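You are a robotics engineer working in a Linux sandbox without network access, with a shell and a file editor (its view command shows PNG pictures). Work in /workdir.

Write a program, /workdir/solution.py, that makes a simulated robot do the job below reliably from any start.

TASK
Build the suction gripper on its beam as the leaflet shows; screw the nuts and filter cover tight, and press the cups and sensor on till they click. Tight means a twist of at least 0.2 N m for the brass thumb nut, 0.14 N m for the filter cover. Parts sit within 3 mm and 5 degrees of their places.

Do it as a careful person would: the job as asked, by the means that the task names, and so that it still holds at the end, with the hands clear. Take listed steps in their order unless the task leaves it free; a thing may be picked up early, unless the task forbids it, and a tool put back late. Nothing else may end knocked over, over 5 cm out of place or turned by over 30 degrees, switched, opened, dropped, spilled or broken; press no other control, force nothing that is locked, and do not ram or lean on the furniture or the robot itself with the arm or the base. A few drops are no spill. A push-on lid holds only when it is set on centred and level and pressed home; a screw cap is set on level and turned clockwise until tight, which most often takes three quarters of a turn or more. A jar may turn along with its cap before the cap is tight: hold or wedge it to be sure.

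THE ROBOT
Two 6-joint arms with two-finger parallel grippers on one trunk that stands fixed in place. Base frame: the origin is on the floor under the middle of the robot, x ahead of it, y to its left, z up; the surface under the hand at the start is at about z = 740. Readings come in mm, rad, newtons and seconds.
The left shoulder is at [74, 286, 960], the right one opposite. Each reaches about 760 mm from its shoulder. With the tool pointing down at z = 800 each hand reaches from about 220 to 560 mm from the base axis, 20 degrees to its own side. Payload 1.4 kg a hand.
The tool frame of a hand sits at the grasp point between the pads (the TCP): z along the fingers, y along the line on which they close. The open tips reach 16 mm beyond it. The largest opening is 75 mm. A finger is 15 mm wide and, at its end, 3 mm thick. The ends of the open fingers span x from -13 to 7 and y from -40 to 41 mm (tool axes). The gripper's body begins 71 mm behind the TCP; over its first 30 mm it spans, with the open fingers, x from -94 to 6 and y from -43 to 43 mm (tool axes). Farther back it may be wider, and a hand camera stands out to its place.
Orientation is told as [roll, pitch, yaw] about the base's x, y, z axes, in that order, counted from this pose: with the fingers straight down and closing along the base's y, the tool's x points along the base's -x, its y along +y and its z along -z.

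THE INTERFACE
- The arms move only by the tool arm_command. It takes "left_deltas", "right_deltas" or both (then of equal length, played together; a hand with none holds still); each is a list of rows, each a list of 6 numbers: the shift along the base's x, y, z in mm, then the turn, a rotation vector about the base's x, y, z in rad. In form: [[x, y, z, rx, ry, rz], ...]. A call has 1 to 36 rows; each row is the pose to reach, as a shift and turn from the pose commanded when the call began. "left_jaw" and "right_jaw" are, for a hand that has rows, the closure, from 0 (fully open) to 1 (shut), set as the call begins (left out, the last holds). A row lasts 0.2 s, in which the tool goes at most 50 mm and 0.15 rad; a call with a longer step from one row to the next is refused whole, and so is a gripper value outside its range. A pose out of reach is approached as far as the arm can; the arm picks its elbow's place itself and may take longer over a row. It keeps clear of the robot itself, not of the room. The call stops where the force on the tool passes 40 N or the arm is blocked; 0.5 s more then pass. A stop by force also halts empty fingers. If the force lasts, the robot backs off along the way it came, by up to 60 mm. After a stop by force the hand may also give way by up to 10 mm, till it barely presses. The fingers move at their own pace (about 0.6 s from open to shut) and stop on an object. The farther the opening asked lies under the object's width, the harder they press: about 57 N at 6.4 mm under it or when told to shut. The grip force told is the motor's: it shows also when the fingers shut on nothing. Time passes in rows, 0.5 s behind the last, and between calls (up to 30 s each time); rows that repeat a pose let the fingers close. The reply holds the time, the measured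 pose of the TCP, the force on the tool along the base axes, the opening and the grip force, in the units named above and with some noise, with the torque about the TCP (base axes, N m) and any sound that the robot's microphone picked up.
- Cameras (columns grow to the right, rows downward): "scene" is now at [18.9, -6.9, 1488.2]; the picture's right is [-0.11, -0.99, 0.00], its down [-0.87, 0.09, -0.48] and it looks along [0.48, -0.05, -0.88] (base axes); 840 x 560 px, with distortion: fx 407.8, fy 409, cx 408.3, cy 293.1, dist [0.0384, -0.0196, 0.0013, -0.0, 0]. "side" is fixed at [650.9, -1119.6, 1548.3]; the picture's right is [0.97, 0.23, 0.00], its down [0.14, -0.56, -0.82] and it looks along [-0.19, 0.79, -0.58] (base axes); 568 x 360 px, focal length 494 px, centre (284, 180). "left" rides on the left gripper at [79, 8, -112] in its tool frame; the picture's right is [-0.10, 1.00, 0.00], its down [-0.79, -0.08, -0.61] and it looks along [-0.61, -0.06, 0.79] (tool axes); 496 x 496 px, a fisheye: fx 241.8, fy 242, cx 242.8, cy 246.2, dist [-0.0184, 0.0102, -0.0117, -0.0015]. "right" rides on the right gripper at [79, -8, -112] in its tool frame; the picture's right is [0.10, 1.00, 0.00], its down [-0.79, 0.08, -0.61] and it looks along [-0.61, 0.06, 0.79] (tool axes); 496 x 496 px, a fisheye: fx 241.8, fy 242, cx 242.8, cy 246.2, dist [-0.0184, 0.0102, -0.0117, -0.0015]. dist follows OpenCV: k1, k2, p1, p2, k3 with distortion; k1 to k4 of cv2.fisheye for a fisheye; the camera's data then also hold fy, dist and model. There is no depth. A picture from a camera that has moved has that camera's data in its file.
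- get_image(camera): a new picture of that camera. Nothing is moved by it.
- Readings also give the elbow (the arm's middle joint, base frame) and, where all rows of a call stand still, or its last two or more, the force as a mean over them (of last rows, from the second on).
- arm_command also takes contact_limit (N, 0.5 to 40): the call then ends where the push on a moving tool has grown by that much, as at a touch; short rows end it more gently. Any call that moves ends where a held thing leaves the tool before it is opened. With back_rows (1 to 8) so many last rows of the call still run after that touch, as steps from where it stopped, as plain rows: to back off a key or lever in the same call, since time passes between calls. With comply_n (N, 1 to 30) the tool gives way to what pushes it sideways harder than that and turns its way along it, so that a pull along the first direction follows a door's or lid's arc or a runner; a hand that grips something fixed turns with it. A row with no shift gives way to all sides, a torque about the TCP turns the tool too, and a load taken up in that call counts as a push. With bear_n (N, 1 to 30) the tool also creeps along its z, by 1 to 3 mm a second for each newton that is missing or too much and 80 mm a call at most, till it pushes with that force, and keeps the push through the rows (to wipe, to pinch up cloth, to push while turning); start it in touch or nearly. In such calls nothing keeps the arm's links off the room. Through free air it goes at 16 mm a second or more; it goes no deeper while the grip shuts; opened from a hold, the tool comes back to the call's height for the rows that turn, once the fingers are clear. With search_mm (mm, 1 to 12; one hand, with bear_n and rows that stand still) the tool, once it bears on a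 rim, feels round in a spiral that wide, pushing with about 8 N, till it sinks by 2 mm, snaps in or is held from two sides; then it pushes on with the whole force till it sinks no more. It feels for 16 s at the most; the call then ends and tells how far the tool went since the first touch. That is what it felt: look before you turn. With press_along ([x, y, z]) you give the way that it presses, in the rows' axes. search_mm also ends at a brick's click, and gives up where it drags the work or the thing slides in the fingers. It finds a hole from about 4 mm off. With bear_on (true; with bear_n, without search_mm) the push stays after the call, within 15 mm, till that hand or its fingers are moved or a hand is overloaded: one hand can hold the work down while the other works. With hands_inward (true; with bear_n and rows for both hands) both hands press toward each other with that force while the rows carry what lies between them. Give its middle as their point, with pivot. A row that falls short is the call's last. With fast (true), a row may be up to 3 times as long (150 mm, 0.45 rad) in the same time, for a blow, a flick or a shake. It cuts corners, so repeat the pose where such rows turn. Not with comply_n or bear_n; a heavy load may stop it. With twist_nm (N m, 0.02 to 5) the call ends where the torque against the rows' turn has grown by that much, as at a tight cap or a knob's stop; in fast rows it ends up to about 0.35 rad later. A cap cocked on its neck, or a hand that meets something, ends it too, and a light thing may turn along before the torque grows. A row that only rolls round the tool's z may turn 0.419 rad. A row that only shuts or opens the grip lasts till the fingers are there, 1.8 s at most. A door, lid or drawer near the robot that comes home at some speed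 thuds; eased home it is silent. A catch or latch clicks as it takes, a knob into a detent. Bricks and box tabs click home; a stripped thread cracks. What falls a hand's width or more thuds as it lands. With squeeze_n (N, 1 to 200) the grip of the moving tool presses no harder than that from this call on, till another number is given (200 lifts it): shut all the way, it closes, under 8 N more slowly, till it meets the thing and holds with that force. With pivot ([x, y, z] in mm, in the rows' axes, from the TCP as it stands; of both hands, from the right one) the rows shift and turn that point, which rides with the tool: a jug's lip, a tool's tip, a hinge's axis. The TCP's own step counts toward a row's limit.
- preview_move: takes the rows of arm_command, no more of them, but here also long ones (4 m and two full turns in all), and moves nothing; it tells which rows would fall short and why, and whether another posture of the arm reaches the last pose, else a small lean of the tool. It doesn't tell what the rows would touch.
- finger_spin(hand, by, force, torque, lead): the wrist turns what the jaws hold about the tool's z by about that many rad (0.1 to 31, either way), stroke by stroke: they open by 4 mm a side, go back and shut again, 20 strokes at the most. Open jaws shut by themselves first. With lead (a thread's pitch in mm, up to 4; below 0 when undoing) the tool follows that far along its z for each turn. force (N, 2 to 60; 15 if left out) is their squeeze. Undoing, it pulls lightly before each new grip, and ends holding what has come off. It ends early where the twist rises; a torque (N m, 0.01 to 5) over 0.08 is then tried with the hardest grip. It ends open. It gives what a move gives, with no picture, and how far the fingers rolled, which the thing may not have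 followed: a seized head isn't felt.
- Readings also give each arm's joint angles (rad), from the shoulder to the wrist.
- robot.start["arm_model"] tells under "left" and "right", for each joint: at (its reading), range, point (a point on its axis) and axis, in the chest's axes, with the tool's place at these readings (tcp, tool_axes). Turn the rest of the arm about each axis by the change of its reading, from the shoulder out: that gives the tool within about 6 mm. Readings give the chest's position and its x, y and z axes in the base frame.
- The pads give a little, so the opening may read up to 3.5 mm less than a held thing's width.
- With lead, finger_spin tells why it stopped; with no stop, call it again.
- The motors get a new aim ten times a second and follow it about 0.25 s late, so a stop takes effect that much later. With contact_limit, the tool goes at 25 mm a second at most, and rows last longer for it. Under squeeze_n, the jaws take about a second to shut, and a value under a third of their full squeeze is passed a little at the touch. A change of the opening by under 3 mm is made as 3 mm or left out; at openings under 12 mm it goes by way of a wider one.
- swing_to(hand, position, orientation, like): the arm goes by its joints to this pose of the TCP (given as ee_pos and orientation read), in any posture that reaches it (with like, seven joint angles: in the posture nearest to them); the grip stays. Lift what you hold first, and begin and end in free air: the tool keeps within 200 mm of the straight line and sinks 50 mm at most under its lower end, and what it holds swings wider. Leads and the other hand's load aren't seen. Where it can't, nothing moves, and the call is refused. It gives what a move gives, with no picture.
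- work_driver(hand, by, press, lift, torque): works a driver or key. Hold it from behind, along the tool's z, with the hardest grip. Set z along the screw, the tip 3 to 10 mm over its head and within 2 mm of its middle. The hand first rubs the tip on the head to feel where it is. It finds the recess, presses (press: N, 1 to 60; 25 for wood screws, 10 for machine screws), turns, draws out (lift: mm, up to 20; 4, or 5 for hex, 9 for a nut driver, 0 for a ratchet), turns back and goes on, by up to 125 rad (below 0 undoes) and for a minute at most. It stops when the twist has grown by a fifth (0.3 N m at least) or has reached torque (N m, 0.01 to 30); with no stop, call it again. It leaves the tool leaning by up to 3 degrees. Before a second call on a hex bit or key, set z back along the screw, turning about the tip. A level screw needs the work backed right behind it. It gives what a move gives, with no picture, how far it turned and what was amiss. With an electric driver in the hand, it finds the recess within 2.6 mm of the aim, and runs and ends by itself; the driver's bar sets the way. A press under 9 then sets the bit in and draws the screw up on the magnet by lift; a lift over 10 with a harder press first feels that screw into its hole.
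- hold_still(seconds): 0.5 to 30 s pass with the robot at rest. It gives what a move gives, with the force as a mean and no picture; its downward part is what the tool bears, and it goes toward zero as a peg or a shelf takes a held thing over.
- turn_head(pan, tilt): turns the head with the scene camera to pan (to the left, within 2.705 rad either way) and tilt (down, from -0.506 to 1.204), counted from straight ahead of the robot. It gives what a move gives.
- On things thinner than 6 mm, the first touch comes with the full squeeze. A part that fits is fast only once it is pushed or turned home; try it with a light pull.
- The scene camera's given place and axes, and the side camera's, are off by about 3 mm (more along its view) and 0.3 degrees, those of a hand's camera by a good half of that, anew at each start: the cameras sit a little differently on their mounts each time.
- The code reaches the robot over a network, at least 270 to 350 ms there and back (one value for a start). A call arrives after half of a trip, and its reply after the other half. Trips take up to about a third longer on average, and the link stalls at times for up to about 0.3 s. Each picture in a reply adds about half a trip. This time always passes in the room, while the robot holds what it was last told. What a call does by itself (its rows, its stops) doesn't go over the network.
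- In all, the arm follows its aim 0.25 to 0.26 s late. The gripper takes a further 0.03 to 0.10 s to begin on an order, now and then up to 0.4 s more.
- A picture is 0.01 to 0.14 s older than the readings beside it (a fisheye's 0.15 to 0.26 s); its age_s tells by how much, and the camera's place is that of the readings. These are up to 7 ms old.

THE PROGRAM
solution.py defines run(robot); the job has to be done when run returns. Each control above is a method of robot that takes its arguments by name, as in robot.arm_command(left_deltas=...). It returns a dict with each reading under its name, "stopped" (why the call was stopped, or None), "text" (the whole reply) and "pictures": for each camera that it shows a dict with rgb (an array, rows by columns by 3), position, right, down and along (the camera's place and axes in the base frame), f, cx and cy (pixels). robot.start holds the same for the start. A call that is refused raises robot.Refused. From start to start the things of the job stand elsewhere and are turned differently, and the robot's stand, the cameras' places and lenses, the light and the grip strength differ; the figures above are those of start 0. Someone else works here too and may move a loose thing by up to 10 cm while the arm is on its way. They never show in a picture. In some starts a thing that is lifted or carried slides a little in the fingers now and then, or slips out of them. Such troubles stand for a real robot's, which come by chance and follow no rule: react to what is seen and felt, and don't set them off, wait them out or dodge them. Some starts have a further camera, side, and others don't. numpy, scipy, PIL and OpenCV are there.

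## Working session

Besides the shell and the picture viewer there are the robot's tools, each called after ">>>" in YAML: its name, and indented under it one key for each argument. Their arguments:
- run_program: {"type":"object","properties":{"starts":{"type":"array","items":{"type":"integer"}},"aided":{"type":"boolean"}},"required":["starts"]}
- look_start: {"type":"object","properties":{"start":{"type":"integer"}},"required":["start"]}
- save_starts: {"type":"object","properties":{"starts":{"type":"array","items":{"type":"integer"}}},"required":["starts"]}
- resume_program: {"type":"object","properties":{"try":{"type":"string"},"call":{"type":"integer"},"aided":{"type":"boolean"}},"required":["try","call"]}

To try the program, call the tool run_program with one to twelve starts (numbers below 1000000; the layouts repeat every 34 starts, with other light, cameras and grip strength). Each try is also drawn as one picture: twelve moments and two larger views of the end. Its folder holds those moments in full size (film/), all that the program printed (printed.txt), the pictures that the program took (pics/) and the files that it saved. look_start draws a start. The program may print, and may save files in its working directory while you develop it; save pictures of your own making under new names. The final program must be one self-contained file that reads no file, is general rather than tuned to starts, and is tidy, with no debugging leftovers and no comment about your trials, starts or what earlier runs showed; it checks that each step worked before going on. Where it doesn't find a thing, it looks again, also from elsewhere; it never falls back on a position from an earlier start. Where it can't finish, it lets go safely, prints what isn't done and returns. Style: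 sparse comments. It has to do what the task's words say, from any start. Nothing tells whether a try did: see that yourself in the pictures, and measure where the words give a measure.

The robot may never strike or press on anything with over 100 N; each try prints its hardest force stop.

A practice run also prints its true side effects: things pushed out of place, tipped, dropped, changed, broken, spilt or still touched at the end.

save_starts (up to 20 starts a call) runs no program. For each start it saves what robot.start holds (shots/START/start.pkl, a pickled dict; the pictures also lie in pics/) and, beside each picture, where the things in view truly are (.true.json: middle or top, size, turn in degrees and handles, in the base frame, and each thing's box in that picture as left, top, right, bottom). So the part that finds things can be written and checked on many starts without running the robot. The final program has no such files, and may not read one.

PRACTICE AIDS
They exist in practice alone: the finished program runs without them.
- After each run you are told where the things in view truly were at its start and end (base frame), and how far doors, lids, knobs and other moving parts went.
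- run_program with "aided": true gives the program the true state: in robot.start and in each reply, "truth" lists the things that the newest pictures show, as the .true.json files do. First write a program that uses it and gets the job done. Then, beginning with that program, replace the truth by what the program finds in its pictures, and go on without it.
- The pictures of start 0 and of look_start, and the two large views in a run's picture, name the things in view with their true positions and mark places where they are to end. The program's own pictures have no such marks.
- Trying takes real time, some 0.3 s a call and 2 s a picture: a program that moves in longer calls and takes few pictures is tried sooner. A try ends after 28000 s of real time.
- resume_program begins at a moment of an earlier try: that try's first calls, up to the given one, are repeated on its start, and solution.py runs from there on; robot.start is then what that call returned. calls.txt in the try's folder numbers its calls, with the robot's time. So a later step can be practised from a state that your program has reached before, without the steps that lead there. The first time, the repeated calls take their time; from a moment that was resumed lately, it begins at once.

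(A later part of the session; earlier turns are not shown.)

```bash
cd /workdir; sed -n 290,400p src/60_job.py; cat src/50_plan.py
```

```text
        over = max(heights, key=lambda h: min(in_sight(h), 0.75))
        cloud = hand_cloud(arm.name, round(move.hold.opening))
        self.travel(arm, self.reachable(arm, raised(grasp(), over), cloud), move.hold.opening)
        for height in (13, 0):
            view, before = self.look(arm), part.centre
            if not self.refit(arm, view, part):
                self.lose(part, view)
            if self.world.recheck(view, part.centre, part):
                self.last_seen = part.centre
                self.world.search([view])
                raise Trouble("a part nearby has been moved")
            if norm(part.centre - before) > 4 and Relief(self.world, part).clearance(grasp()[None], cloud)[0] < 1.5:
                raise Trouble(f"no room for the fingers at the {part.kind}")
            lead = [raised(grasp(), min(over - 5, 40))] if norm(part.centre - before) > 3 and height else []
            arm.glide(*lead, raised(grasp(), height), speed=80 if height else 50)
        if arm.settle(grasp(), (1.0, 1.0, 0.8, 0.02), GRIP) > 5:
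            raise Trouble(f"the hand does not get to the {part.kind}")
        note('at grasp', deg(gap(grasp(), arm.tool)))
        soft = part.kind == "cup"
        arm.grip(CUP_HOLD if soft else 0, 6, squeeze_n=SQUEEZE[part.kind])
        for _ in range(3):
            if soft and abs(arm.opening - CUP_HOLD + 0.2) > 0.45:
                arm.grip(CUP_HOLD + 7)
                arm.grip(CUP_HOLD, 5)
        note('closed', arm.opening, arm.reply[arm.name + '_grip_force'], true_of(part))
        if not soft and not handle.width - 4.5 < arm.opening < handle.width + 3:
            arm.grip(move.hold.opening)
            part.doubt = 4.0
            raise Trouble(f"the fingers did not take the {part.kind}")
        self.world.loose.remove(part)
        self.held, self.handle, self.hold = part, handle, self.squared(part, handle, inv(arm.tool) @ part.T)
        self.hold_doubt, arm.slip = np.diag([1.4, 0.8, 1.2, 0.02, 0.025, 0.02])**2, None

    @staticmethod
    def squared(part, handle, hold):
        """A part's pose in the tool's axes once the fingers have centred it and turned it square."""
        R, point = hold[:3, :3], apply(hold, handle.point)
        if handle.axis is None:
            R = expm(-np.arcsin(R[1, 2]) * unit(np.cross(R[:, 2], [0, 1, 0]))) @ R
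            R = R @ rz(np.arctan2(-R[1, 0], R[1, 1])) if part.kind in ROUND else R
        else:
            across = R[:, handle.axis] * np.sign(R[1, handle.axis])
            R = expm(np.cross(across, [0, 1, 0])) @ R
        return pose(R, point * [1, 0, 1] - R @ handle.point)

    def release(self, arm, opening):
        arm.relax()
        self.follow()
        self.held = None
        arm.grip(opening, 4)

    def put(self, move):
        arm, part = move.hold.arm, self.held

        def goal(height):
            T = grasp_pose(np.r_[move.spot, TABLE], move.end_heading, move.end_lean)
            return raised(T, TABLE + height - apply(T @ self.hold, part.shape.hull)[:, 2].min())

        self.travel(arm, goal(20))
        self.sight(arm)
        arm.glide(goal(2.5), speed=50)
        arm.settle(goal(2), (3, 3, 1, 0.05), GRIP, 3)
        arm.send(arm.dip_commands(apply(arm.tool, GRIP), 3))
        note('put', apply(arm.tool @ self.hold, part.shape.hull)[:, 2].min(), arm.force)
        self.release(arm, move.hold.opening)
        R = part.T[:3, :3]
        if part.kind in ROUND and abs(R[2, 2]) < 0.7:
            R = rz(bearing(R[:, 2])) @ ry(rad(84 if part.kind == "cup" else 90))
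        else:
            k = abs(R[2]).argmax()
            axis = np.cross(R[:, k] * np.sign(R[2, k]), UP)
            R = expm(unit(axis) * np.arcsin(norm(axis))) @ R
        swing = 0.6 * (R - part.T[:3, :3]) @ part.shape.centre
        part = self.world.resting(part.kind, R, (part.centre + swing)[:2])
        part.doubt = 3.0
        self.world.loose.append(part)
        self.rise(arm, 40)
        view = self.look(arm)
        if not self.refit(arm, view, part):
            self.lose(part, view)
        part.doubt = 2.5

    def goal(self, move, height, offset=(0, 0)):
        """The tool's pose that has the held part over its seat, offset along and across the heading."""
        seat, grip = move.seat, inv(self.hold)
        if seat.kind in ROUND:
            S = pose(rz(move.end_heading - yaw_of(grip)), seat.p)
        else:
            S = min((seat.T @ pose(rz(turn)) for turn in (0, np.pi)), key=lambda S: abs(wrap(yaw_of(S @ grip) - move.end_heading)))
        return shifted(S @ grip, rz(move.end_heading) @ [*offset, height])

    @property
    def foot(self):
        return apply(self.active.tool, self.hold[:3, 3])

    def standing(self, move):
        """The held part's foot from its seat: along the heading, across it and up."""
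        return (self.foot - move.seat.p) @ rz(move.end_heading)

    def tap(self, move, offset):
        """Lowers a cup on its pin by the shoulder alone. Returns where it came down, or None if it went on."""
        arm, top = move.hold.arm, FEEL["cup"].rise - 0.4
        slant = arm.slant(self.foot)
        for _ in range(4):
            hover = self.goal(move, top + 4, offset + 4 * slant)
            if abs(heading_and_lean(hover)[1] - move.end_lean) > rad(11):
                raise Trouble("the cup has turned in the fingers")
            arm.settle(hover, (0.45, 0.18, 2.0, 0.035), self.hold[:3, 3], 4, slant)
            self.sight(arm, move.seat)
            *over, height = self.standing(move)
            tried = over - slant * (height - top)


# ---------------------------------------------------------------- planning

GRIP = np.array([1.0, 0, 8])    # tool axes: the middle of a hold
TIP = np.array([6.0, 0, 15.5])  # and where the shut fingers press
LEAN_STEP = rad(5)
LEANS, HEADINGS = np.arange(-7, 14) * LEAN_STEP, rad(np.arange(-180, 180, 7.5))
RELAY = 3.0                     # cost of setting a part down and taking it up again

# A handle closes along one of the part's axes, or on something round where the axis is None.
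Handle = namedtuple("Handle", "point axis width cost lift", defaults=(0, 0))
HANDLES = {
    "cross arm": [Handle((0, y, 22), 0, 22, cost) for y, cost in ((0, 0), (-28, 2), (28, 2), (-56, 6), (56, 6))]
    + [Handle((0, y, 35), None, 10.6, 7) for y in (-NIPPLE_Y, NIPPLE_Y)],
    "nut": [Handle((0, 0, 13), None, 25.5), Handle((0, 0, 13), None, 25.5, 2, 4.5), Handle((0, 0, 7), 2, 13.9, 5)],
    "cup": [Handle((0, 0, 13), None, 22.8), Handle((0, 0, 13), None, 22.8, 2, 5.5), Handle((0, 0, 11.5), 2, 23, 5)],
    "filter": [Handle((0, 0, 16), None, 16), Handle((0, 0, 16), None, 16, 2, 5.5), Handle((0, 0, 11), 2, 22, 4)],
    "cover": [Handle((0, 0, 24), None, 29.6), Handle((0, 0, 17.7), 2, 35.4, 4)],
    "sensor": [Handle((0, 0, 20), 1, 33.8), Handle((0, 0, 20), 0, 18, 0.5), Handle((0, 0, 15), 2, 29.8, 3)],
}
Hold = namedtuple("Hold", "arm handle opening point headings costs")
Move = namedtuple("Move", "cost part hold heading lean seat spot end_heading end_lean", defaults=(None,) * 8)
NO_MOVE = Move(np.inf)


def cheapest(moves):
    return min(moves, key=lambda move: move.cost, default=NO_MOVE)


def lowest_index(costs):
    return np.unravel_index(costs.argmin(), costs.shape)


def grasp_pose(point, heading, lean, reach=GRIP):
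    return tool_pose(point, heading, lean) @ pose(None, -reach)


def heading_and_lean(T):
    along = T[:3, 2] @ rz(yaw_of(T))
    return yaw_of(T), np.arctan2(along[0], -along[2])


@functools.lru_cache(None)
def hand_cloud(hand, opening):
    """Points on the fingers, the gripper's body, the camera and the wrist, in tool axes."""
    z = np.arange(16, -72, -3.0)
    back, front, thick = (np.interp(-z, -FINGER[:, 0], FINGER[:, k]) for k in (1, 2, 3))
    fingers = [np.c_[x, s * (opening / 2 + k * thick), z] for s in (-1, 1) for x in (back, front) for k in (0, 1)]
    tips = corners((-0.5, 2, 4.5), (-opening / 2 - 1, opening / 2 + 1), [16])
    across = np.linspace(-46, 46, 11)
    body = [corners(np.linspace(-94, 13, 12), across, [-65]), corners((-94, 13), across, (-74, -83, -92, -100))]
    camera = apply(nominal_mount(SIDE[hand]), corners((-12, -4, 4, 12), (-12, -4, 4, 12), (-22, -10, 2)))
    wrist = WRIST + 58 * unit(corners(*[(-3, -1, 1, 3)] * 3))
    return np.vstack(fingers + [tips] + body + [camera, wrist]).astype(np.float32)


class Relief:
    """Height map of the table, widened by several margins."""

    MARGINS = (0, 2.5, 5, 7.5, 10)

    def __init__(self, world, without=None, ghosts=()):
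        heights = world.ground()
        for body in world.bodies(without, *world.leaflet) + list(ghosts):
            draw(heights, body)
        self.levels, self.wall = [cv2.dilate(heights, disc(margin)) for margin in self.MARGINS], world.wall

    @staticmethod
    def place(poses, cloud):
        poses = poses.astype(np.float32)
        return cloud @ poses[:, :3, :3].transpose(0, 2, 1) + poses[:, None, :3, 3]

    def clearance(self, poses, cloud):
        """Room round the cloud at each pose; room under it counts for more than room beside it."""
        X = self.place(poses, cloud)
        (i, j), z = cells(X), X[..., 2]
        room, near = np.full(z.shape, 12.0), z - self.levels[-1][i, j] < 5
        i, j, z = i[near], j[near], z[near]
        room[near] = np.min([np.hypot(max(margin - CELL / 2, 0), 2.5 * np.maximum(z - heights[i, j], 0))
                             for margin, heights in zip(self.MARGINS, self.levels)], 0)
        return np.minimum(room.min(1), 0.5 * (self.wall - X[..., 1].max(1)))

    def headroom(self, poses, cloud):
        X = self.place(poses, cloud)
        return (X[..., 2] - cv2.dilate(self.levels[-1], disc(10))[cells(X)]).min(1)


def lean_cost(lean):
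    return ((lean - rad(18)) / rad(28))**2


def rate(arm, relief, point, headings, opening, reach=GRIP, fine=False):
    """How awkward it is to have the hand at a point, for each heading and lean; fine work wants a bent elbow."""
    T = np.tile(np.eye(4), (len(headings), len(LEANS), 1, 1))
    T[..., :3, :3] = np.array([rz(h) for h in headings])[:, None] @ np.array([ry(-lean) @ DOWN for lean in LEANS])
    T[..., :3, 3] = point - T[..., :3, :3] @ reach
    slack = np.minimum(arm.slack(T), arm.slack(raised(T, 30)) + 0.06)
    room = np.zeros(slack.shape)
    room[slack > 0.12] = relief.clearance(T[slack > 0.12], hand_cloud(arm.name, round(opening)))
    turn = wrap(headings - bearing(point - shoulder(arm.name)))[:, None]
    costs = lean_cost(LEANS) + (turn / rad(75))**2 + 20 * np.maximum(0.45 - slack, 0)**2 + 0.14 * np.maximum(7.5 - room, 0)**2
    if fine:
        costs = costs + 12 * np.maximum(1.1 - inverse(arm.name, T)[..., 2], 0)**2
    return np.where(room > 1.5, costs, np.inf)


def closings(part, handle):
    """Where the fingers take a handle, and the headings at which they close level on it."""
    point, axis = apply(part.T, handle.point), part.T[:3, 2]
    point[2] = max(point[2], apply(part.T, part.shape.hull)[:, 2].min() + 12.5) + handle.lift
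    if handle.axis is None:
        return point, HEADINGS if abs(axis[2]) > 0.97 else bearing(axis) + np.array([0, np.pi])
    across = part.T[:3, handle.axis]
    return point, bearing(across) + np.array([-0.5, 0.5] if abs(across[2]) < 0.25 else []) * np.pi


def tippings(part, heading):
    """Ways to set down a part held at this heading: lean steps to make, the tip that leaves it at rest, and the cost."""
    ahead, aside, up = part.T[:3, 2] @ rz(heading)
    if part.upright or abs(aside) > 0.3:
        return [(0, 0.0, 0.0)]
    ways = []
    for rest in (0, np.pi / 2, -np.pi / 2):
        tip = wrap(np.arctan2(ahead, up) - rest)
        for steps in range(-len(LEANS) + 1, len(LEANS)):
            short = abs(tip - steps * LEAN_STEP)
            if short < rad(19) and abs(steps) <= abs(tip) / LEAN_STEP + 0.5:
                ways.append((steps, tip, (short / rad(14))**2))
    return ways


def stepped(costs, steps):
    """Costs over the leans, read so many steps further on."""
    k = np.arange(len(LEANS)) + steps
    return np.where((k >= 0) & (k < len(LEANS)), costs[..., k % len(LEANS)], np.inf)


class Planner:
    """Chooses hands, holds and places for the things as they stand now."""

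    def __init__(self, world, arms):
        self.world, self.arms, self.relief, self.placings = world, arms, Relief(world), {}

    def holds(self, part, relief):
        found, best = [], np.inf
        for handle, (spare, extra) in itertools.product(HANDLES[part.kind], ((16, 0), (9, 1.5))):
            point, headings = closings(part, handle)
            extra += handle.cost
            if len(headings) == 0 or (len(headings) > 2 and best < extra + 1):
                continue
            trailing = (part.centre - point)[:2] @ [np.cos(headings), np.sin(headings)] < -15
            for arm in self.arms:
                costs = rate(arm, relief, point, headings, handle.width + spare) + extra
                costs[np.ix_(trailing, LEANS > rad(31))] = np.inf
                if np.isfinite(costs.min()):
                    found.append(Hold(arm, handle, handle.width + spare, point, headings, costs))
                    best = min(best, costs.min())
        return found

    def effort(self, part, ghosts=()):
        """The cost of the easiest hold on a part."""
        return min([hold.costs.min() for hold in self.holds(part, Relief(self.world, part, ghosts))] + [np.inf])

    def placing(self, seat, arm, handle, turn):
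        """Headings and costs for holding a part at its seat, with room to turn it to and fro."""
        key = seat, arm, handle, turn
        if key not in self.placings:
            point, headings = closings(Part(seat.kind, seat.home @ pose(rz(turn))), handle)
            costs = sum(rate(arm, self.relief, point, headings + swing, handle.width + 12, fine=True) for swing in (-0.22, 0.22))
            self.placings[key] = headings, costs + 3.0 * (LEANS < 0)
        return self.placings[key]

    def ease(self, seat):
        handles = [handle for handle in HANDLES[seat.kind] if handle.cost < 3]
        return min(self.placing(seat, arm, handle, 0)[1].min() + handle.cost for arm in self.arms for handle in handles)

    def direct(self, part, holds, seat):
        """The best way to carry a part to its seat in one hold."""
        moves = []
        for hold in holds if part.upright else ():
            if part.kind in ROUND:
                headings, costs = self.placing(seat, hold.arm, hold.handle, 0)
                total = hold.costs.min(0) + costs.min(0)
                k = total.argmin()
                moves.append(Move(total[k], part, hold, hold.headings[hold.costs[:, k].argmin()], LEANS[k],
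                                  seat, None, headings[costs[:, k].argmin()], LEANS[k]))
            for turn in (0, np.pi) if hold.handle.axis is not None and hold.handle.cost < 3 else ():
                headings, costs = self.placing(seat, hold.arm, hold.handle, turn)
                i, k = lowest_index(hold.costs + costs)
                moves.append(Move(hold.costs[i, k] + costs[i, k], part, hold, hold.headings[i], LEANS[k],
                                  seat, None, headings[i], LEANS[k]))
        return cheapest(moves)

    def ghosts(self, kind, bars=None):
        """What will stand on the beam, or on some of its cross arms, by the last part of a kind."""
        order = list(NEEDED)
        return [seat for seat in self.world.seats if not seat.filled and order.index(seat.kind) <= order.index(kind)
                and (bars is None or any(abs(seat.p[1] - bar.p[1]) < 20 for bar in bars))]

    def spots(self, without):
        """Free places on the table, and a map of the room round each cell."""
        taken = np.zeros(GRID.shape[:2], np.float32)
        for body in self.world.bodies(without) + self.ghosts("sensor"):
            draw(taken, body)
        room = cv2.distanceTransform(((taken == 0) & self.world.top).astype(np.uint8), cv2.DIST_L2, 5) * CELL
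        reach = np.array([norm(GRID - shoulder(hand)[:2], axis=-1) for hand in SIDE])
        merit = np.where((room > 27) & (reach.min(0) < 620), np.minimum(room, 50) - 0.04 * abs(reach - 470).mean(0), -99)
        found = []
        while merit.max() > -99 and len(found) < 22:
            found.append(GRID[lowest_index(-merit)])
            merit[norm(GRID - found[-1], axis=-1) < 50] = -99
        return found, room

    def onward(self, part, relief, seats):
        """What it will cost to bring a part to one of the seats from where it would then rest."""
        holds, ease = self.holds(part, relief), min([*map(self.ease, seats), 50])
        costs = [hold.costs.min() + 3 * RELAY + ease for hold in holds] + [np.inf]
        if part.upright:
            return min([c - RELAY for c in costs] + [self.direct(part, holds, seat).cost for seat in seats])
        for hold in holds:
            for heading, row in zip(hold.headings, hold.costs) if len(hold.headings) == 2 else ():
                costs += [(row + stepped(lean_cost(LEANS), steps)).min() + cost + RELAY + ease
                          for steps, tip, cost in tippings(part, heading)
                          if (ry(-tip) @ rz(-heading) @ part.T[:3, 2])[2] > 0.9]
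        return min(costs)

    def puts(self, part, holds, spots):
        """Ways to set a part down elsewhere: the move, the part at rest there, and a key for its like."""
        relief, headings, tables = Relief(self.world, part), HEADINGS[::2], {}
        for hold in holds:
            spins = part.kind in ROUND and len(hold.headings) > 2
            for i in [None] if spins else np.argsort(hold.costs.min(1))[:2]:
                rows = hold.costs.argmin(0) if spins else np.full(len(LEANS), i)
                pick, heading = hold.costs[rows, np.arange(len(LEANS))], hold.headings[rows[0]]
                local = pose(rz(-heading)) @ shifted(part.T, -hold.point)
                for steps, tip, extra in tippings(part, heading):
                    if not np.isfinite((pick + stepped(0 * LEANS, steps)).min()):
                        continue
                    tipped = pose(ry(-steps * LEAN_STEP)) @ local
                    height = round(0.5 - apply(tipped, part.shape.hull)[:, 2].min() / 2) * 2 - 1
                    rest = ry(-tip) @ local[:3, :3]
                    plain = part.kind in ROUND and rest[2, 2] > 0.9
                    for n, spot in enumerate(spots):
                        key = hold.arm, n, height, hold.opening
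                        if key not in tables:
                            tables[key] = rate(hold.arm, relief, np.r_[spot, TABLE + height], headings, hold.opening)
                        total = pick + stepped(tables[key], steps) + extra + RELAY
                        for j in [lowest_index(total)[0]] if plain else np.flatnonzero(np.isfinite(total.min(1))):
                            k, R = total[j].argmin(), rz(headings[j])
                            move = Move(total[j, k], part, hold, hold.headings[rows[k]], LEANS[k],
                                        None, spot, headings[j], LEANS[k] + steps * LEAN_STEP)
                            xy = spot + R[:2] @ apply(tipped, part.shape.centre)
                            yield move, R @ rest, xy, (n, plain or tuple(np.round(5 * R @ rest)[:, 1:].flat))

    def relocation(self, part, holds, seats, in_the_way=False):
        """The best way to set a part down where it is easier to take to one of the seats."""
        later, (spots, room) = Relief(self.world, part, self.ghosts(part.kind)), self.spots(None if in_the_way else part)
        outline, ease = part.shape.edges(UP)[0], min([*map(self.ease, seats), 50])
        best, known, staying = NO_MOVE, {}, self.onward(part, later, seats)
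        for move, R, xy, key in sorted(self.puts(part, holds, spots), key=lambda put: put[0].cost):
            if move.cost + ease >= best.cost:
                break
            if move.cost + ease + (RELAY + 2) * (R[2, 2] < 0.9) >= best.cost:
                continue
            if key not in known:
                there = self.world.resting(part.kind, R, xy)
                free = room[cells(apply(there.T, outline))].min()
                known[key] = min(self.onward(there, later, seats), 99) + (max(36 - free, 0) / 14)**2 if free > 10 else np.inf
            if known[key] < min(staying, 99) - 1 or in_the_way:
                best = cheapest([best, move._replace(cost=move.cost + known[key])])
        return best

    def open_seats(self, kind):
        return [seat for seat in self.world.seats if seat.kind == kind and not seat.filled]

    def clearing(self, part):
        return self.relocation(part, self.holds(part, Relief(self.world, part)), self.open_seats(part.kind), True)

    def unloading(self, arm, part, handle):
        """The best way to set down a part that is in the hand."""
        heading, lean = heading_and_lean(arm.tool)
        costs = np.where(abs(LEANS - lean) == abs(LEANS - lean).min(), 0, np.inf)[None]
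        hold = Hold(arm, handle, handle.width + 14, apply(arm.tool, GRIP), np.array([heading]), costs)
        return self.relocation(part, [hold], self.open_seats(part.kind), True)

    def next_move(self, kind):
        parts, seats = [part for part in self.world.loose if part.kind == kind], self.open_seats(kind)
        holds = [self.holds(part, Relief(self.world, part)) for part in parts]
        effort = np.array([min([hold.costs.min() for hold in ways] + [200]) for ways in holds])
        direct = [[self.direct(part, ways, seat) for seat in seats] for part, ways in zip(parts, holds)]
        relayed = effort[:, None] + RELAY + np.minimum([self.ease(seat) for seat in seats], 200)
        costs = np.minimum([[move.cost for move in row] for row in direct], relayed + 1.5)
        due = np.array([seat.p[0] > max(other.p[0] for other in seats) - 50 for seat in seats])
        urge = np.zeros(len(parts))
        if kind == "cross arm":
            urge = np.minimum([self.effort(part, self.ghosts(kind)) for part in parts], effort + 20) - effort
        pairs = [(i, j) for i, j in zip(*linear_sum_assignment(costs * (1 + 0.2 * due)))]
        for i, j in sorted(pairs, key=lambda p: (not due[p[1]], costs[p] - urge[p[0]])):
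            move = direct[i][j]
            if move.cost > relayed[i, j] + 0.5:
                move = cheapest([move, self.relocation(parts[i], holds[i], [seats[j]])])
            if np.isfinite(move.cost):
                return self.rescue(move) or move
        return cheapest(self.clearing(other) for part in parts for other in self.world.loose
                        if other is not part and norm(other.centre - part.centre) < other.shape.radius + 50)

    def rescue(self, move):
        """A move for a part that this cross arm and what goes on it would shut in."""
        if move.seat is None or move.part.kind != "cross arm":
            return None
        bars = [seat for seat in self.world.fitted if seat.kind == "cross arm"] + [move.seat]
        for part in sorted(self.world.loose, key=lambda part: part.p[0]):
            if part is not move.part and part.centre[0] > self.world.beam.p[0] - 150:
                later = self.effort(part, self.ghosts(part.kind, bars))
                if later > 4 and later > self.effort(part) + 1.5:
                    clearing = self.clearing(part)
                    if np.isfinite(clearing.cost):
                        return clearing
        return None

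    def stance(self, point, seat):
        """The best hand for pressing at a point, with its heading and lean."""
        relief = Relief(self.world, seat)
        tables = [rate(arm, relief, point, HEADINGS, 0, TIP, True) + 6 * np.maximum(rad(30) - LEANS, 0) for arm in self.arms]
        n, i, k = lowest_index(np.array(tables))
        if not np.isfinite(tables[n][i, k]):
            raise Trouble(f"no room to press the {seat.kind}")
        return self.arms[n], HEADINGS[i], LEANS[k]

    def sweep(self, seat, opening):
        """The best hand and lean for screwing a part, and the headings between which it turns."""
        relief, point, best = Relief(self.world, seat), apply(seat.home, HANDLES[seat.kind][0].point), (np.inf,)
        for arm in self.arms:
            costs = rate(arm, relief, point, HEADINGS, opening) + 3.0 * (LEANS < 0)
            for steps in range(3, 17):
                window = np.array([np.roll(costs, -n, 0) for n in range(steps + 1)])
                total = window.max(0) + window.mean(0) + 3 * (16 / steps - 1)
                i, k = lowest_index(total)
                if total[i, k] < best[0]:
                    best = total[i, k], arm, LEANS[k], HEADINGS[i] + steps * rad(7.5), HEADINGS[i]
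        if not np.isfinite(best[0]):
            raise Trouble(f"no room to turn the {seat.kind}")
        return best[1:]
```

```bash
cd /workdir; cat src/20_models.py src/40_world.py; cat tmp/ov.sh
```

```text
# ---------------------------------------------------------------- the things

BEAM_TOP = 44.0
STUDS = (-138.7, -46.2, 46.2, 138.7)
STUD_TOP = 68.5
FILTER_Y, FILTER_SEAT, FILTER_PIN, COVER_SEAT = -198.2, 54.8, 69.2, 48.5
SENSOR_Y, SENSOR_PIN = 198.0, 53.5
BAR_FOOT, BAR_TOP = 9.4, 21.4
NIPPLE_Y, NIPPLE_FOOT, NIPPLE_TOP = 56.15, 38.5, 46.7
PLATE_TOP, LEAFLET_SLOPE = 8.0, rad(60)


def lathe(paint, profile, xy=(0, 0)):
    return [Cone(paint, xy, z0, z1, r0, r1) for (z0, r0), (z1, r1) in zip(profile, profile[1:]) if z1 > z0]


def spot(paint, z, r, xy=(0, 0)):
    return Cone(paint, xy, z - 0.05, z + 0.05, r)


def beam_shape():
    solids = [Box("alu", (-15, 15), (-220, 220), (14.4, BEAM_TOP)), Box("jig", (-26, 26), (-236.2, 236.2), (0, 5.5))]
    for s in (-1, 1):
        solids.append(Box("jig", (-19.9, 19.9), (s * 220.5, s * 232.2), (5.5, 24)))
        solids += [Box("jig", (u * 15.5, u * 25.1), (s * 80.2, s * 104.5), (5.5, 28)) for u in (-1, 1)]
        solids.append(Cone("steel", (0, SENSOR_Y + 10 * s), BEAM_TOP, SENSOR_PIN, 2.5))
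    solids += [Cone("steel", (0, y), BEAM_TOP, STUD_TOP, 3) for y in STUDS] + [Box("steel", (15, 28), (-16, 16), (23, 35))]
    solids += lathe("black", [(BEAM_TOP, 14.3), (COVER_SEAT, 14.3), (COVER_SEAT, 11.1), (FILTER_SEAT, 11.1)], (0, FILTER_Y))
    return Shape(solids + [Cone("brass", (0, FILTER_Y), FILTER_SEAT, FILTER_PIN, 3.25)])


def cross_arm_shape():
    solids = [Box("blue", (-10.9, 10.9), (-69.7, 69.7), (10.3, 21.7)), spot("black", 21.7, 3.1)]
    for s in (-1, 1):
        xy = (0, s * NIPPLE_Y)
        solids += [Box("blue", (-10.8, 10.8), (s * 15.7, s * 20.6), (0, 10.3)), Cone("steel", xy, 21.7, 24.8, 6.9),
                   Cone("steel", xy, 24.8, NIPPLE_FOOT, 5.3), Cone("brass", xy, NIPPLE_FOOT, NIPPLE_TOP, 2.85)]
    return Shape(solids)


def plate_shape(width, length, xs, ys):
    slab = Box("plate", (-width / 2, width / 2), (-length / 2, length / 2), (0, PLATE_TOP))
    return Shape([slab] + [Cone("steel", xy, PLATE_TOP, 17, 2.2) for xy in itertools.product(xs, ys)])


BEAM = beam_shape()
PIN = Shape(lathe("brass", [(0, 2.85), (6.6, 2.85), (8.2, 1.3)]))
PLATES = [plate_shape(86, 180, (-23, 23), (-69, -23, 23, 69)), plate_shape(95, 95, (-28, 28), (-28, 28)),
          plate_shape(56, 110, [0], (-31, 31))]
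LEAFLET = Shape([Box("paper", (0, 300), (-211, 211), (-2, 0))])
SHAPES = {
    "cross arm": cross_arm_shape(),
    "nut": Shape(lathe("brass", [(0, 6.5), (5.8, 6.5), (5.8, 12.6), (13.9, 12.6)]) + [spot("black", 13.9, 3.1)]),
    "cup": Shape(lathe("red", [(0, 7.2), (8.2, 7.2), (12.65, 10.8), (16.4, 7.45), (23, 11.4)]) + [spot("mouth", 23, 10.6)]),
    "filter": Shape(lathe("white", [(0, 8.0), (22, 8.0)]) + [spot("jig", z, 4.4) for z in (0, 22)]),
    "cover": Shape(lathe("cover", [(0, 15.75), (12.75, 15.75), (12.75, 14.8), (33.4, 14.8), (35.45, 12.85)])),
    "sensor": Shape([Box("yellow", (-9, 9), (-16.9, 16.9), (0, 29.8))]
                    + [spot("lens", 30.0, 4.6, (0, y)) for y in (-7.3, 7.3)]
                    + [spot("bore", 0.0, 2.6, (0, y)) for y in (-10, 10)]),
}
NEEDED = {"cross arm": 4, "nut": 4, "cup": 8, "filter": 1, "cover": 1, "sensor": 1}
ROUND = ("nut", "cup", "filter", "cover")


class Part(Body):
    def __init__(self, kind, T):
        super().__init__(SHAPES[kind], T)
        self.kind, self.doubt = kind, 1.2

    @property
    def upright(self):
        return tilt_of(self.T) < 0.2


class Seat(Part):
    """The place of a part on the beam or on a cross arm; once filled, that part."""

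    def __init__(self, kind, parent, p, R=None):
        self.parent, self.local = parent, pose(R, p)
        self.filled, self.fast, self.tries = False, False, 0
        super().__init__(kind, self.home)

    @property
    def home(self):
        return self.parent.T @ self.local


def seats_on(beam):
    foot = BEAM_TOP - BAR_FOOT
    bars = [Seat("cross arm", beam, (0, y, foot), rz(np.pi / 2)) for y in STUDS]
    return (bars + [Seat("nut", beam, (0, y, foot + BAR_TOP)) for y in STUDS]
            + [Seat("cup", bar, (0, y, NIPPLE_FOOT)) for y in (-NIPPLE_Y, NIPPLE_Y) for bar in bars]
            + [Seat("filter", beam, (0, FILTER_Y, FILTER_SEAT)), Seat("cover", beam, (0, FILTER_Y, COVER_SEAT)),
               Seat("sensor", beam, (0, SENSOR_Y, BEAM_TOP))])


# ---------------------------------------------------------------- the table

CELL = 2.5
GRID = np.stack(np.meshgrid(np.arange(100, 1020, CELL), np.arange(-620, 620, CELL), indexing="ij"), -1)
PLATFORM = 163, 865     # front edge and top of the platform that carries the arms
OTHER, WOOD, GREY, GOLD, RED, BLUE = range(6)
KINDS_BY_TINT = {BLUE: ["cross arm"], GOLD: ["nut", "sensor"], RED: ["cup"], GREY: ["cover", "filter"]}
TILTS = {"nut": (45, 90, 135), "cup": (80,), "filter": (90,), "cover": (90,)}


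def cells(X):
    ij = np.clip(np.round((X[..., :2] - GRID[0, 0]) / CELL).astype(int), 0, np.array(GRID.shape[:2]) - 1)
    return ij[..., 0], ij[..., 1]


def disc(radius):
    n = int(radius / CELL + 0.5)
    return (np.hypot(*np.mgrid[-n:n + 1, -n:n + 1]) * CELL <= radius + 0.5).astype(np.uint8)


def tint_of(colour):
    r, g, b = np.moveaxis(colour, -1, 0)
    rules = [(r > 1.6 * g + 4, RED), (b > 1.5 * r + 6, BLUE), ((g > 1.6 * b + 4) & (r > g), GOLD),
             (b > 0.84 * r, GREY), (g > 70, WOOD)]
    return np.select(*zip(*rules), OTHER).astype(np.uint8)


class Level:
    """What some views show at each cell of a level, apart from the bodies already known."""

    def __init__(self, views, height, area, known, top):
        self.views, self.area = views, area
        self.points = np.c_[GRID[area], np.full(area.sum(), TABLE + height)]
        self.tints, self.greens, self.weights = [], [], []
        for view in views:
            uv = np.zeros(GRID.shape)
            uv[area] = view.project(self.points)
            colour = sample(view.image, uv)[area]
            self.tints.append(tint_of(colour))
            self.greens.append(colour[:, 1].copy())
            D = self.points - view.eye
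            far, ground = norm(D, axis=1), self.points - D * (height - 1) / D[:, 2:]
            self.weights.append(view.shows(self.points) * np.minimum(280 / far, 1.4)**3 * (far < 560) * top[cells(ground)])
        self.doubt = 0.02 + 0.12 * sum(self.weights)
        self.explain(known)

    def explain(self, bodies):
        for view, tints, greens, weights in zip(self.views, self.tints, self.greens, self.weights):
            k = np.flatnonzero(weights)
            D = self.points[k] - view.eye
            depth, colour, who = cast(bodies, view.eye, unit(D))
            k, far, depth, colour = (a[who != -1] for a in (k, norm(D, axis=1), depth, colour))
            alike = (tints[k] != GREY) | ((greens[k] > 0.58 * colour[:, 1]) & (greens[k] < 1.25 * colour[:, 1]))
            weights[k[(depth < far) | ((tint_of(colour) == tints[k]) & alike)]] = 0

    def share(self, tint):
        votes = np.zeros(self.area.shape, np.float32)
        votes[self.area] = sum(w * (t == tint) for t, w in zip(self.tints, self.weights)) / (sum(self.weights) + self.doubt)
        return votes


def find_rectangle(votes, width, length, yaws, rim=8):
    """The rectangle that stands out best from its rim: how well, and its pose on the table."""
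    n = int((np.hypot(width, length) / 2 + rim) / CELL) + 1
    spots, best = np.moveaxis(np.mgrid[-n:n + 1, -n:n + 1], 0, -1) * CELL, (-1, None)
    for yaw in yaws:
        out = (abs(spots @ rz(yaw)[:2, :2]) - [width / 2, length / 2]).max(-1)
        inner = np.clip(0.5 - out / CELL, 0, 1)
        ring = np.clip(0.5 - (out - rim) / CELL, 0, 1) - inner
        merit = cv2.filter2D(votes, -1, inner / inner.sum() - 0.7 * ring / ring.sum(), borderType=cv2.BORDER_CONSTANT)
        ij = np.unravel_index(merit.argmax(), merit.shape)
        if merit[ij] > best[0]:
            best = merit[ij], pose(rz(yaw), (*GRID[ij], TABLE))
    return best


def draw(heights, body):
    """Raises a height map to the top of each of the body's solids."""
    for solid in body.shape.solids:
        X = apply(body.T, solid.hull)
        lo, hi = cells(X.min(0) - CELL), cells(X.max(0) + CELL)
        patch = heights[lo[0]:hi[0] + 1, lo[1]:hi[1] + 1]
        outline = cv2.convexHull(np.round((X[:, :2] - GRID[lo])[:, ::-1] / CELL * 16).astype(np.int32))
        inside = cv2.fillConvexPoly(np.zeros(patch.shape, np.uint8), outline, 1, shift=4) > 0
        patch[inside] = np.maximum(patch[inside], X[:, 2].max())


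class World:
    def __init__(self, beam):
        self.beam, self.seats = beam, seats_on(beam)
        self.plates, self.leaflet, self.loose = [], [], []
        self.top, self.wall = np.ones(GRID.shape[:2], bool), np.inf

    @property
    def fitted(self):
        return [seat for seat in self.seats if seat.filled]

    @property
    def marks(self):
        """The things whose places are known best."""
        return [self.beam] + [seat for seat in self.seats if seat.fast and seat.kind in ("cross arm", "nut")]

    def bodies(self, *without):
        return [b for b in [self.beam] + self.plates + self.leaflet + self.loose + self.fitted if b not in without]

    def around(self, body, reach=150):
        return [b for b in self.bodies(body) if norm(b.centre - body.centre) < b.shape.radius + body.shape.radius + reach]

    def missing(self, kind):
        return max(NEEDED[kind] - sum(p.kind == kind for p in self.loose + self.fitted), 0)

    def ground(self):
        """Heights of the table, the robot's own platform and the leaflet."""
        heights = np.where(GRID[..., 0] < PLATFORM[0], PLATFORM[1], TABLE).astype(np.float32)
        heights[GRID[..., 0] < 108] = 1000
        for body in self.leaflet:
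            foot = (GRID - body.p[:2]) @ rz(yaw_of(body.T))[:2, :2]
            under = (foot[..., 0] > -3) & (abs(foot[..., 1]) < body.shape.hull[:, 1].max() + 3)
            heights[under] += np.minimum((foot[under, 0] + 3) * np.tan(LEAFLET_SLOPE), 270)
        return heights

    def map_table(self, views):
        """Finds the table's top, the leaflet and the plates."""
        everywhere = np.ones(GRID.shape[:2], bool)
        level = Level(views, 1, everywhere, [self.beam], everywhere)
        wood, grey = level.share(WOOD), level.share(GREY)
        _, labels, stats, _ = cv2.connectedComponentsWithStats(cv2.erode((wood > 0.5).astype(np.uint8), disc(4)))
        outline = cv2.findNonZero((labels == 1 + stats[1:, cv2.CC_STAT_AREA].argmax()).astype(np.uint8))
        self.top = cv2.dilate(cv2.fillConvexPoly(np.zeros(wood.shape, np.uint8), cv2.convexHull(outline), 1), disc(4)) > 0
        self.wall = GRID[self.top][:, 1].max()
        foot = np.minimum(np.roll(grey, -2, 0), np.roll(wood, 3, 0)) * (abs(GRID[..., 0] - self.beam.p[0] - 150) < 120)
        merit, T = find_rectangle(foot, 8, 420, rad(np.arange(-20, 20.1, 0.5)))
        note('leaflet',merit,T[:3,3])
        self.leaflet = [Body(LEAFLET, T @ pose(ry(-LEAFLET_SLOPE), (-4, 0, 0)))] if merit > 0.25 else []
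        votes, self.plates = Level(views, PLATE_TOP, self.top, [self.beam] + self.leaflet, self.top).share(GREY), []
        for shape in PLATES:
            merit, T = find_rectangle(votes, *np.ptp(shape.hull, axis=0)[:2], rad(np.arange(0, 180, 3)))
            if merit > 0.5:
                plate = Body(shape, T)
                locate(self.best_views(views, plate.centre, 4), plate, self.bodies(), [2, 2, 0.01, 1e-4, 1e-4, 0.03], (4, 3, 2))
                self.plates.append(plate)
                footprint = np.zeros_like(votes)
                draw(footprint, plate)
                votes[footprint > 0] = 0

    def best_views(self, views, point, count, without=None):
        """The nearest views with a free sight of the point, from different sides."""
        ring = point + corners((-12, 12), (-12, 12), (0, 8))
        known, ranked, chosen = self.bodies(without), [], []
        for view in views:
            far = norm(ring - view.eye, axis=1)
            clear = view.shows(ring) & (cast(known, view.eye, unit(ring - view.eye))[0] > far - 10)
            if clear.mean() > 0.6:
                ranked.append((clear.mean()**2 / far.mean(), view))
        while ranked and len(chosen) < count:
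            ranked.sort(key=lambda r: r[0])
            chosen.append(ranked.pop()[1])
            way = unit(chosen[-1].eye - point)
            ranked = [(w * min(1, 0.55 + 0.6 * norm(unit(v.eye - point) - way)), v) for w, v in ranked]
        return chosen

    def resting(self, kind, R, xy):
        """A part turned by R with its middle over xy, on the table or on a plate."""
        shape = SHAPES[kind]
        on_plate = any(p.shape.distance(apply(inv(p.T), [[*xy, TABLE + 4]]))[0] < 0 for p in self.plates)
        z = TABLE + PLATE_TOP * on_plate - (shape.hull @ R[2]).min()
        return Part(kind, pose(R, (*(xy - R[:2] @ shape.centre), z)))

    def guesses(self, kind, xy, yaw, usual):
        """Ways in which a part may rest, each with the spread of its fit."""
        flat, turning, free = [5, 5, 0.01, 1e-4, 1e-4, 1e-4], [5, 5, 0.01, 1e-4, 1e-4, 0.2], [5, 5, 2, 0.15, 0.15, 0.25]
        ways = [rz(a) for a in np.arange(12) * np.pi / 6]
        if kind == "cross arm":
            turns = [(rz(yaw), turning)] if usual else [(rz(yaw) @ ry(rad(a)), free) for a in (90, -90, 110, -110)]
        elif kind == "sensor":
            faces = (ry(np.pi / 2), np.eye(3)) if usual else (rx(np.pi / 2), rx(np.pi))
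            turns = [(R @ face, turning) for face in faces for R in ways[:6 if abs(face[2, 2]) > 0.5 else 12]]
        elif usual:
            turns = [(np.eye(3), flat)]
        else:
            turns = [(R @ ry(rad(a)), free) for a in TILTS[kind] for R in ways] + [(rx(np.pi), flat)] * (kind != "filter")
        return [(self.resting(kind, R, xy), spread) for R, spread in turns]

    def identify(self, views, kinds, xy, yaw=0.0, without=None):
        """The kind and pose that best explain the edges round a spot: score and part."""
        views = self.best_views(views, np.r_[xy, TABLE + 12], 3, without)
        others = [b for b in self.bodies(without) if norm(b.centre[:2] - xy) < b.shape.radius + 150]
        best = (0.0, None)
        for usual in (True, False):
            for kind in kinds if best[0] < 0.7 else ():
                tried = [(locate(views[:1], part, others, spread, (6, 4, 3, 2)), part, spread)
                         for part, spread in self.guesses(kind, xy, yaw, usual)]
                for _, part, spread in sorted(tried, key=lambda t: -t[0])[:6]:
                    locate(views[::-1], part, others, spread, (4, 3, 2))
                    score = locate(views, part, others, np.minimum(spread, [1, 1, 1, 0.05, 0.05, 0.05]), (3, 2))
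                    score -= 0.1 * (not usual) + 0.06 * max(abs(self.support_gap(part, others)) - 1.5, 0)
                    best = max(best, (score, part), key=lambda b: b[0])
        return best

    @staticmethod
    def support_gap(part, others):
        """How far a part floats over what is under and round it; below 0 where it overlaps."""
        X = apply(part.T, np.vstack([part.shape.hull, part.shape.centre]))
        return min([X[:, 2].min() - TABLE] + [b.shape.distance(apply(inv(b.T), X)).min() for b in others])

    def search(self, views):
        """Adds the parts that the views show and that are not yet known."""
        taken = np.zeros(self.top.shape, np.float32)
        for body in self.leaflet:
            draw(taken, body)
        taken = cv2.dilate(taken, disc(6))
        draw(taken, self.beam)
        top = cv2.erode(self.top.astype(np.uint8), disc(3)) > 0
        area = top & (taken == 0) & (GRID[..., 0] < 860)
        level, found = Level(views, 12, area, self.bodies(), top), []
        for tint in KINDS_BY_TINT:
            found += self.search_level(level, tint)
        if len(views) > 1 and (self.missing("filter") or self.missing("cover")):
            found += self.search_level(Level(views, 22, area, self.bodies(), top), GREY)
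        return found

    def search_level(self, level, tint):
        kinds, found = KINDS_BY_TINT[tint], []
        taken, spot = np.zeros(GRID.shape[:2], np.float32), disc(7)
        for part in self.loose:
            draw(taken, part)
        untried = (cv2.dilate(taken, disc(4)) == 0).astype(np.float32)
        for _ in range(NEEDED[kinds[0]] + 5):
            votes = level.share(tint) * untried
            dense = cv2.filter2D(votes, -1, spot / spot.sum())
            if dense.max() < (0.4 if tint == GREY else 0.5) or (tint == GREY and not any(map(self.missing, kinds))):
                break
            if tint == BLUE:
                merit, T = find_rectangle(votes, 22, 140, rad(np.arange(0, 180, 6)))
                xy, yaw = T[:2, 3], yaw_of(T)
                if merit < 0.3:
                    break
            else:
                xy, yaw = GRID[np.unravel_index(dense.argmax(), dense.shape)], 0.0
                for _ in range(4):
                    w = (votes > 0.6 * dense.max()) * (norm(GRID - xy, axis=-1) < 24) + 1e-12
                    xy = np.tensordot(w, GRID, 2) / w.sum()
            score, part = self.identify(level.views, kinds, xy, yaw)
            note('  blob', kinds, xy, float(dense.max()), score, part and (part.kind, part.centre.round(1), round(np.degrees(tilt_of(part.T)))))
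            untried[norm(GRID - xy, axis=-1) < 20] = 0
            if score + 0.4 * dense.max() > 0.62:
                self.loose.append(part)
                found.append(part)
                level.explain([part])
        return found

    def absent(self, view, part, fit):
        """Whether a view shows plainly that the part is not where it was."""
        if fit.count < 15 or fit.score > 0.4:
            return False
        points = apply(fit.D @ part.T, part.shape.centre + 0.6 * (part.shape.edges(UP)[0] - part.shape.centre))
        points = points[view.shows(points)]
        _, colour, who = cast([part.moved(fit.D)] + self.around(part), view.eye, unit(points - view.eye))
        if (who == 0).sum() < 20:
            return False
        seen = sample(view.image, view.project(points[who == 0])[None])[0]
        agree = np.mean(tint_of(seen) == tint_of(colour[who == 0]))
        note('   absent?', part.kind, part.centre, fit.score, fit.count, agree)
        return agree < 0.5 or fit.score < 0.08

    def recheck(self, view, point, without):
        """Forgets the parts near a point that have been moved. Returns whether there were any."""
        near = [p for p in self.loose if p is not without and norm(p.centre - point) < 130 + p.shape.radius]
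        spread = [2.5, 2.5, 1.0, 1e-4, 1e-4, 0.03]
        gone = [p for p in near if self.absent(view, p, view.fit([p], self.around(p), spread, (5, 3, 2), p.centre))]
        self.loose = [p for p in self.loose if p not in gone]
        return bool(gone)
#!/bin/bash
# overview: run start
grep -E "TROUBLE|=====|END| press |screw |aim lost|Traceback" runs/$1/log.txt | sed -E 's/h\(\(0, 0, [0-9]+\), (None|[0-9]), 0\) //; s/Trouble\(//; s/ +/ /g' | cut -c1-${2:-150}
```

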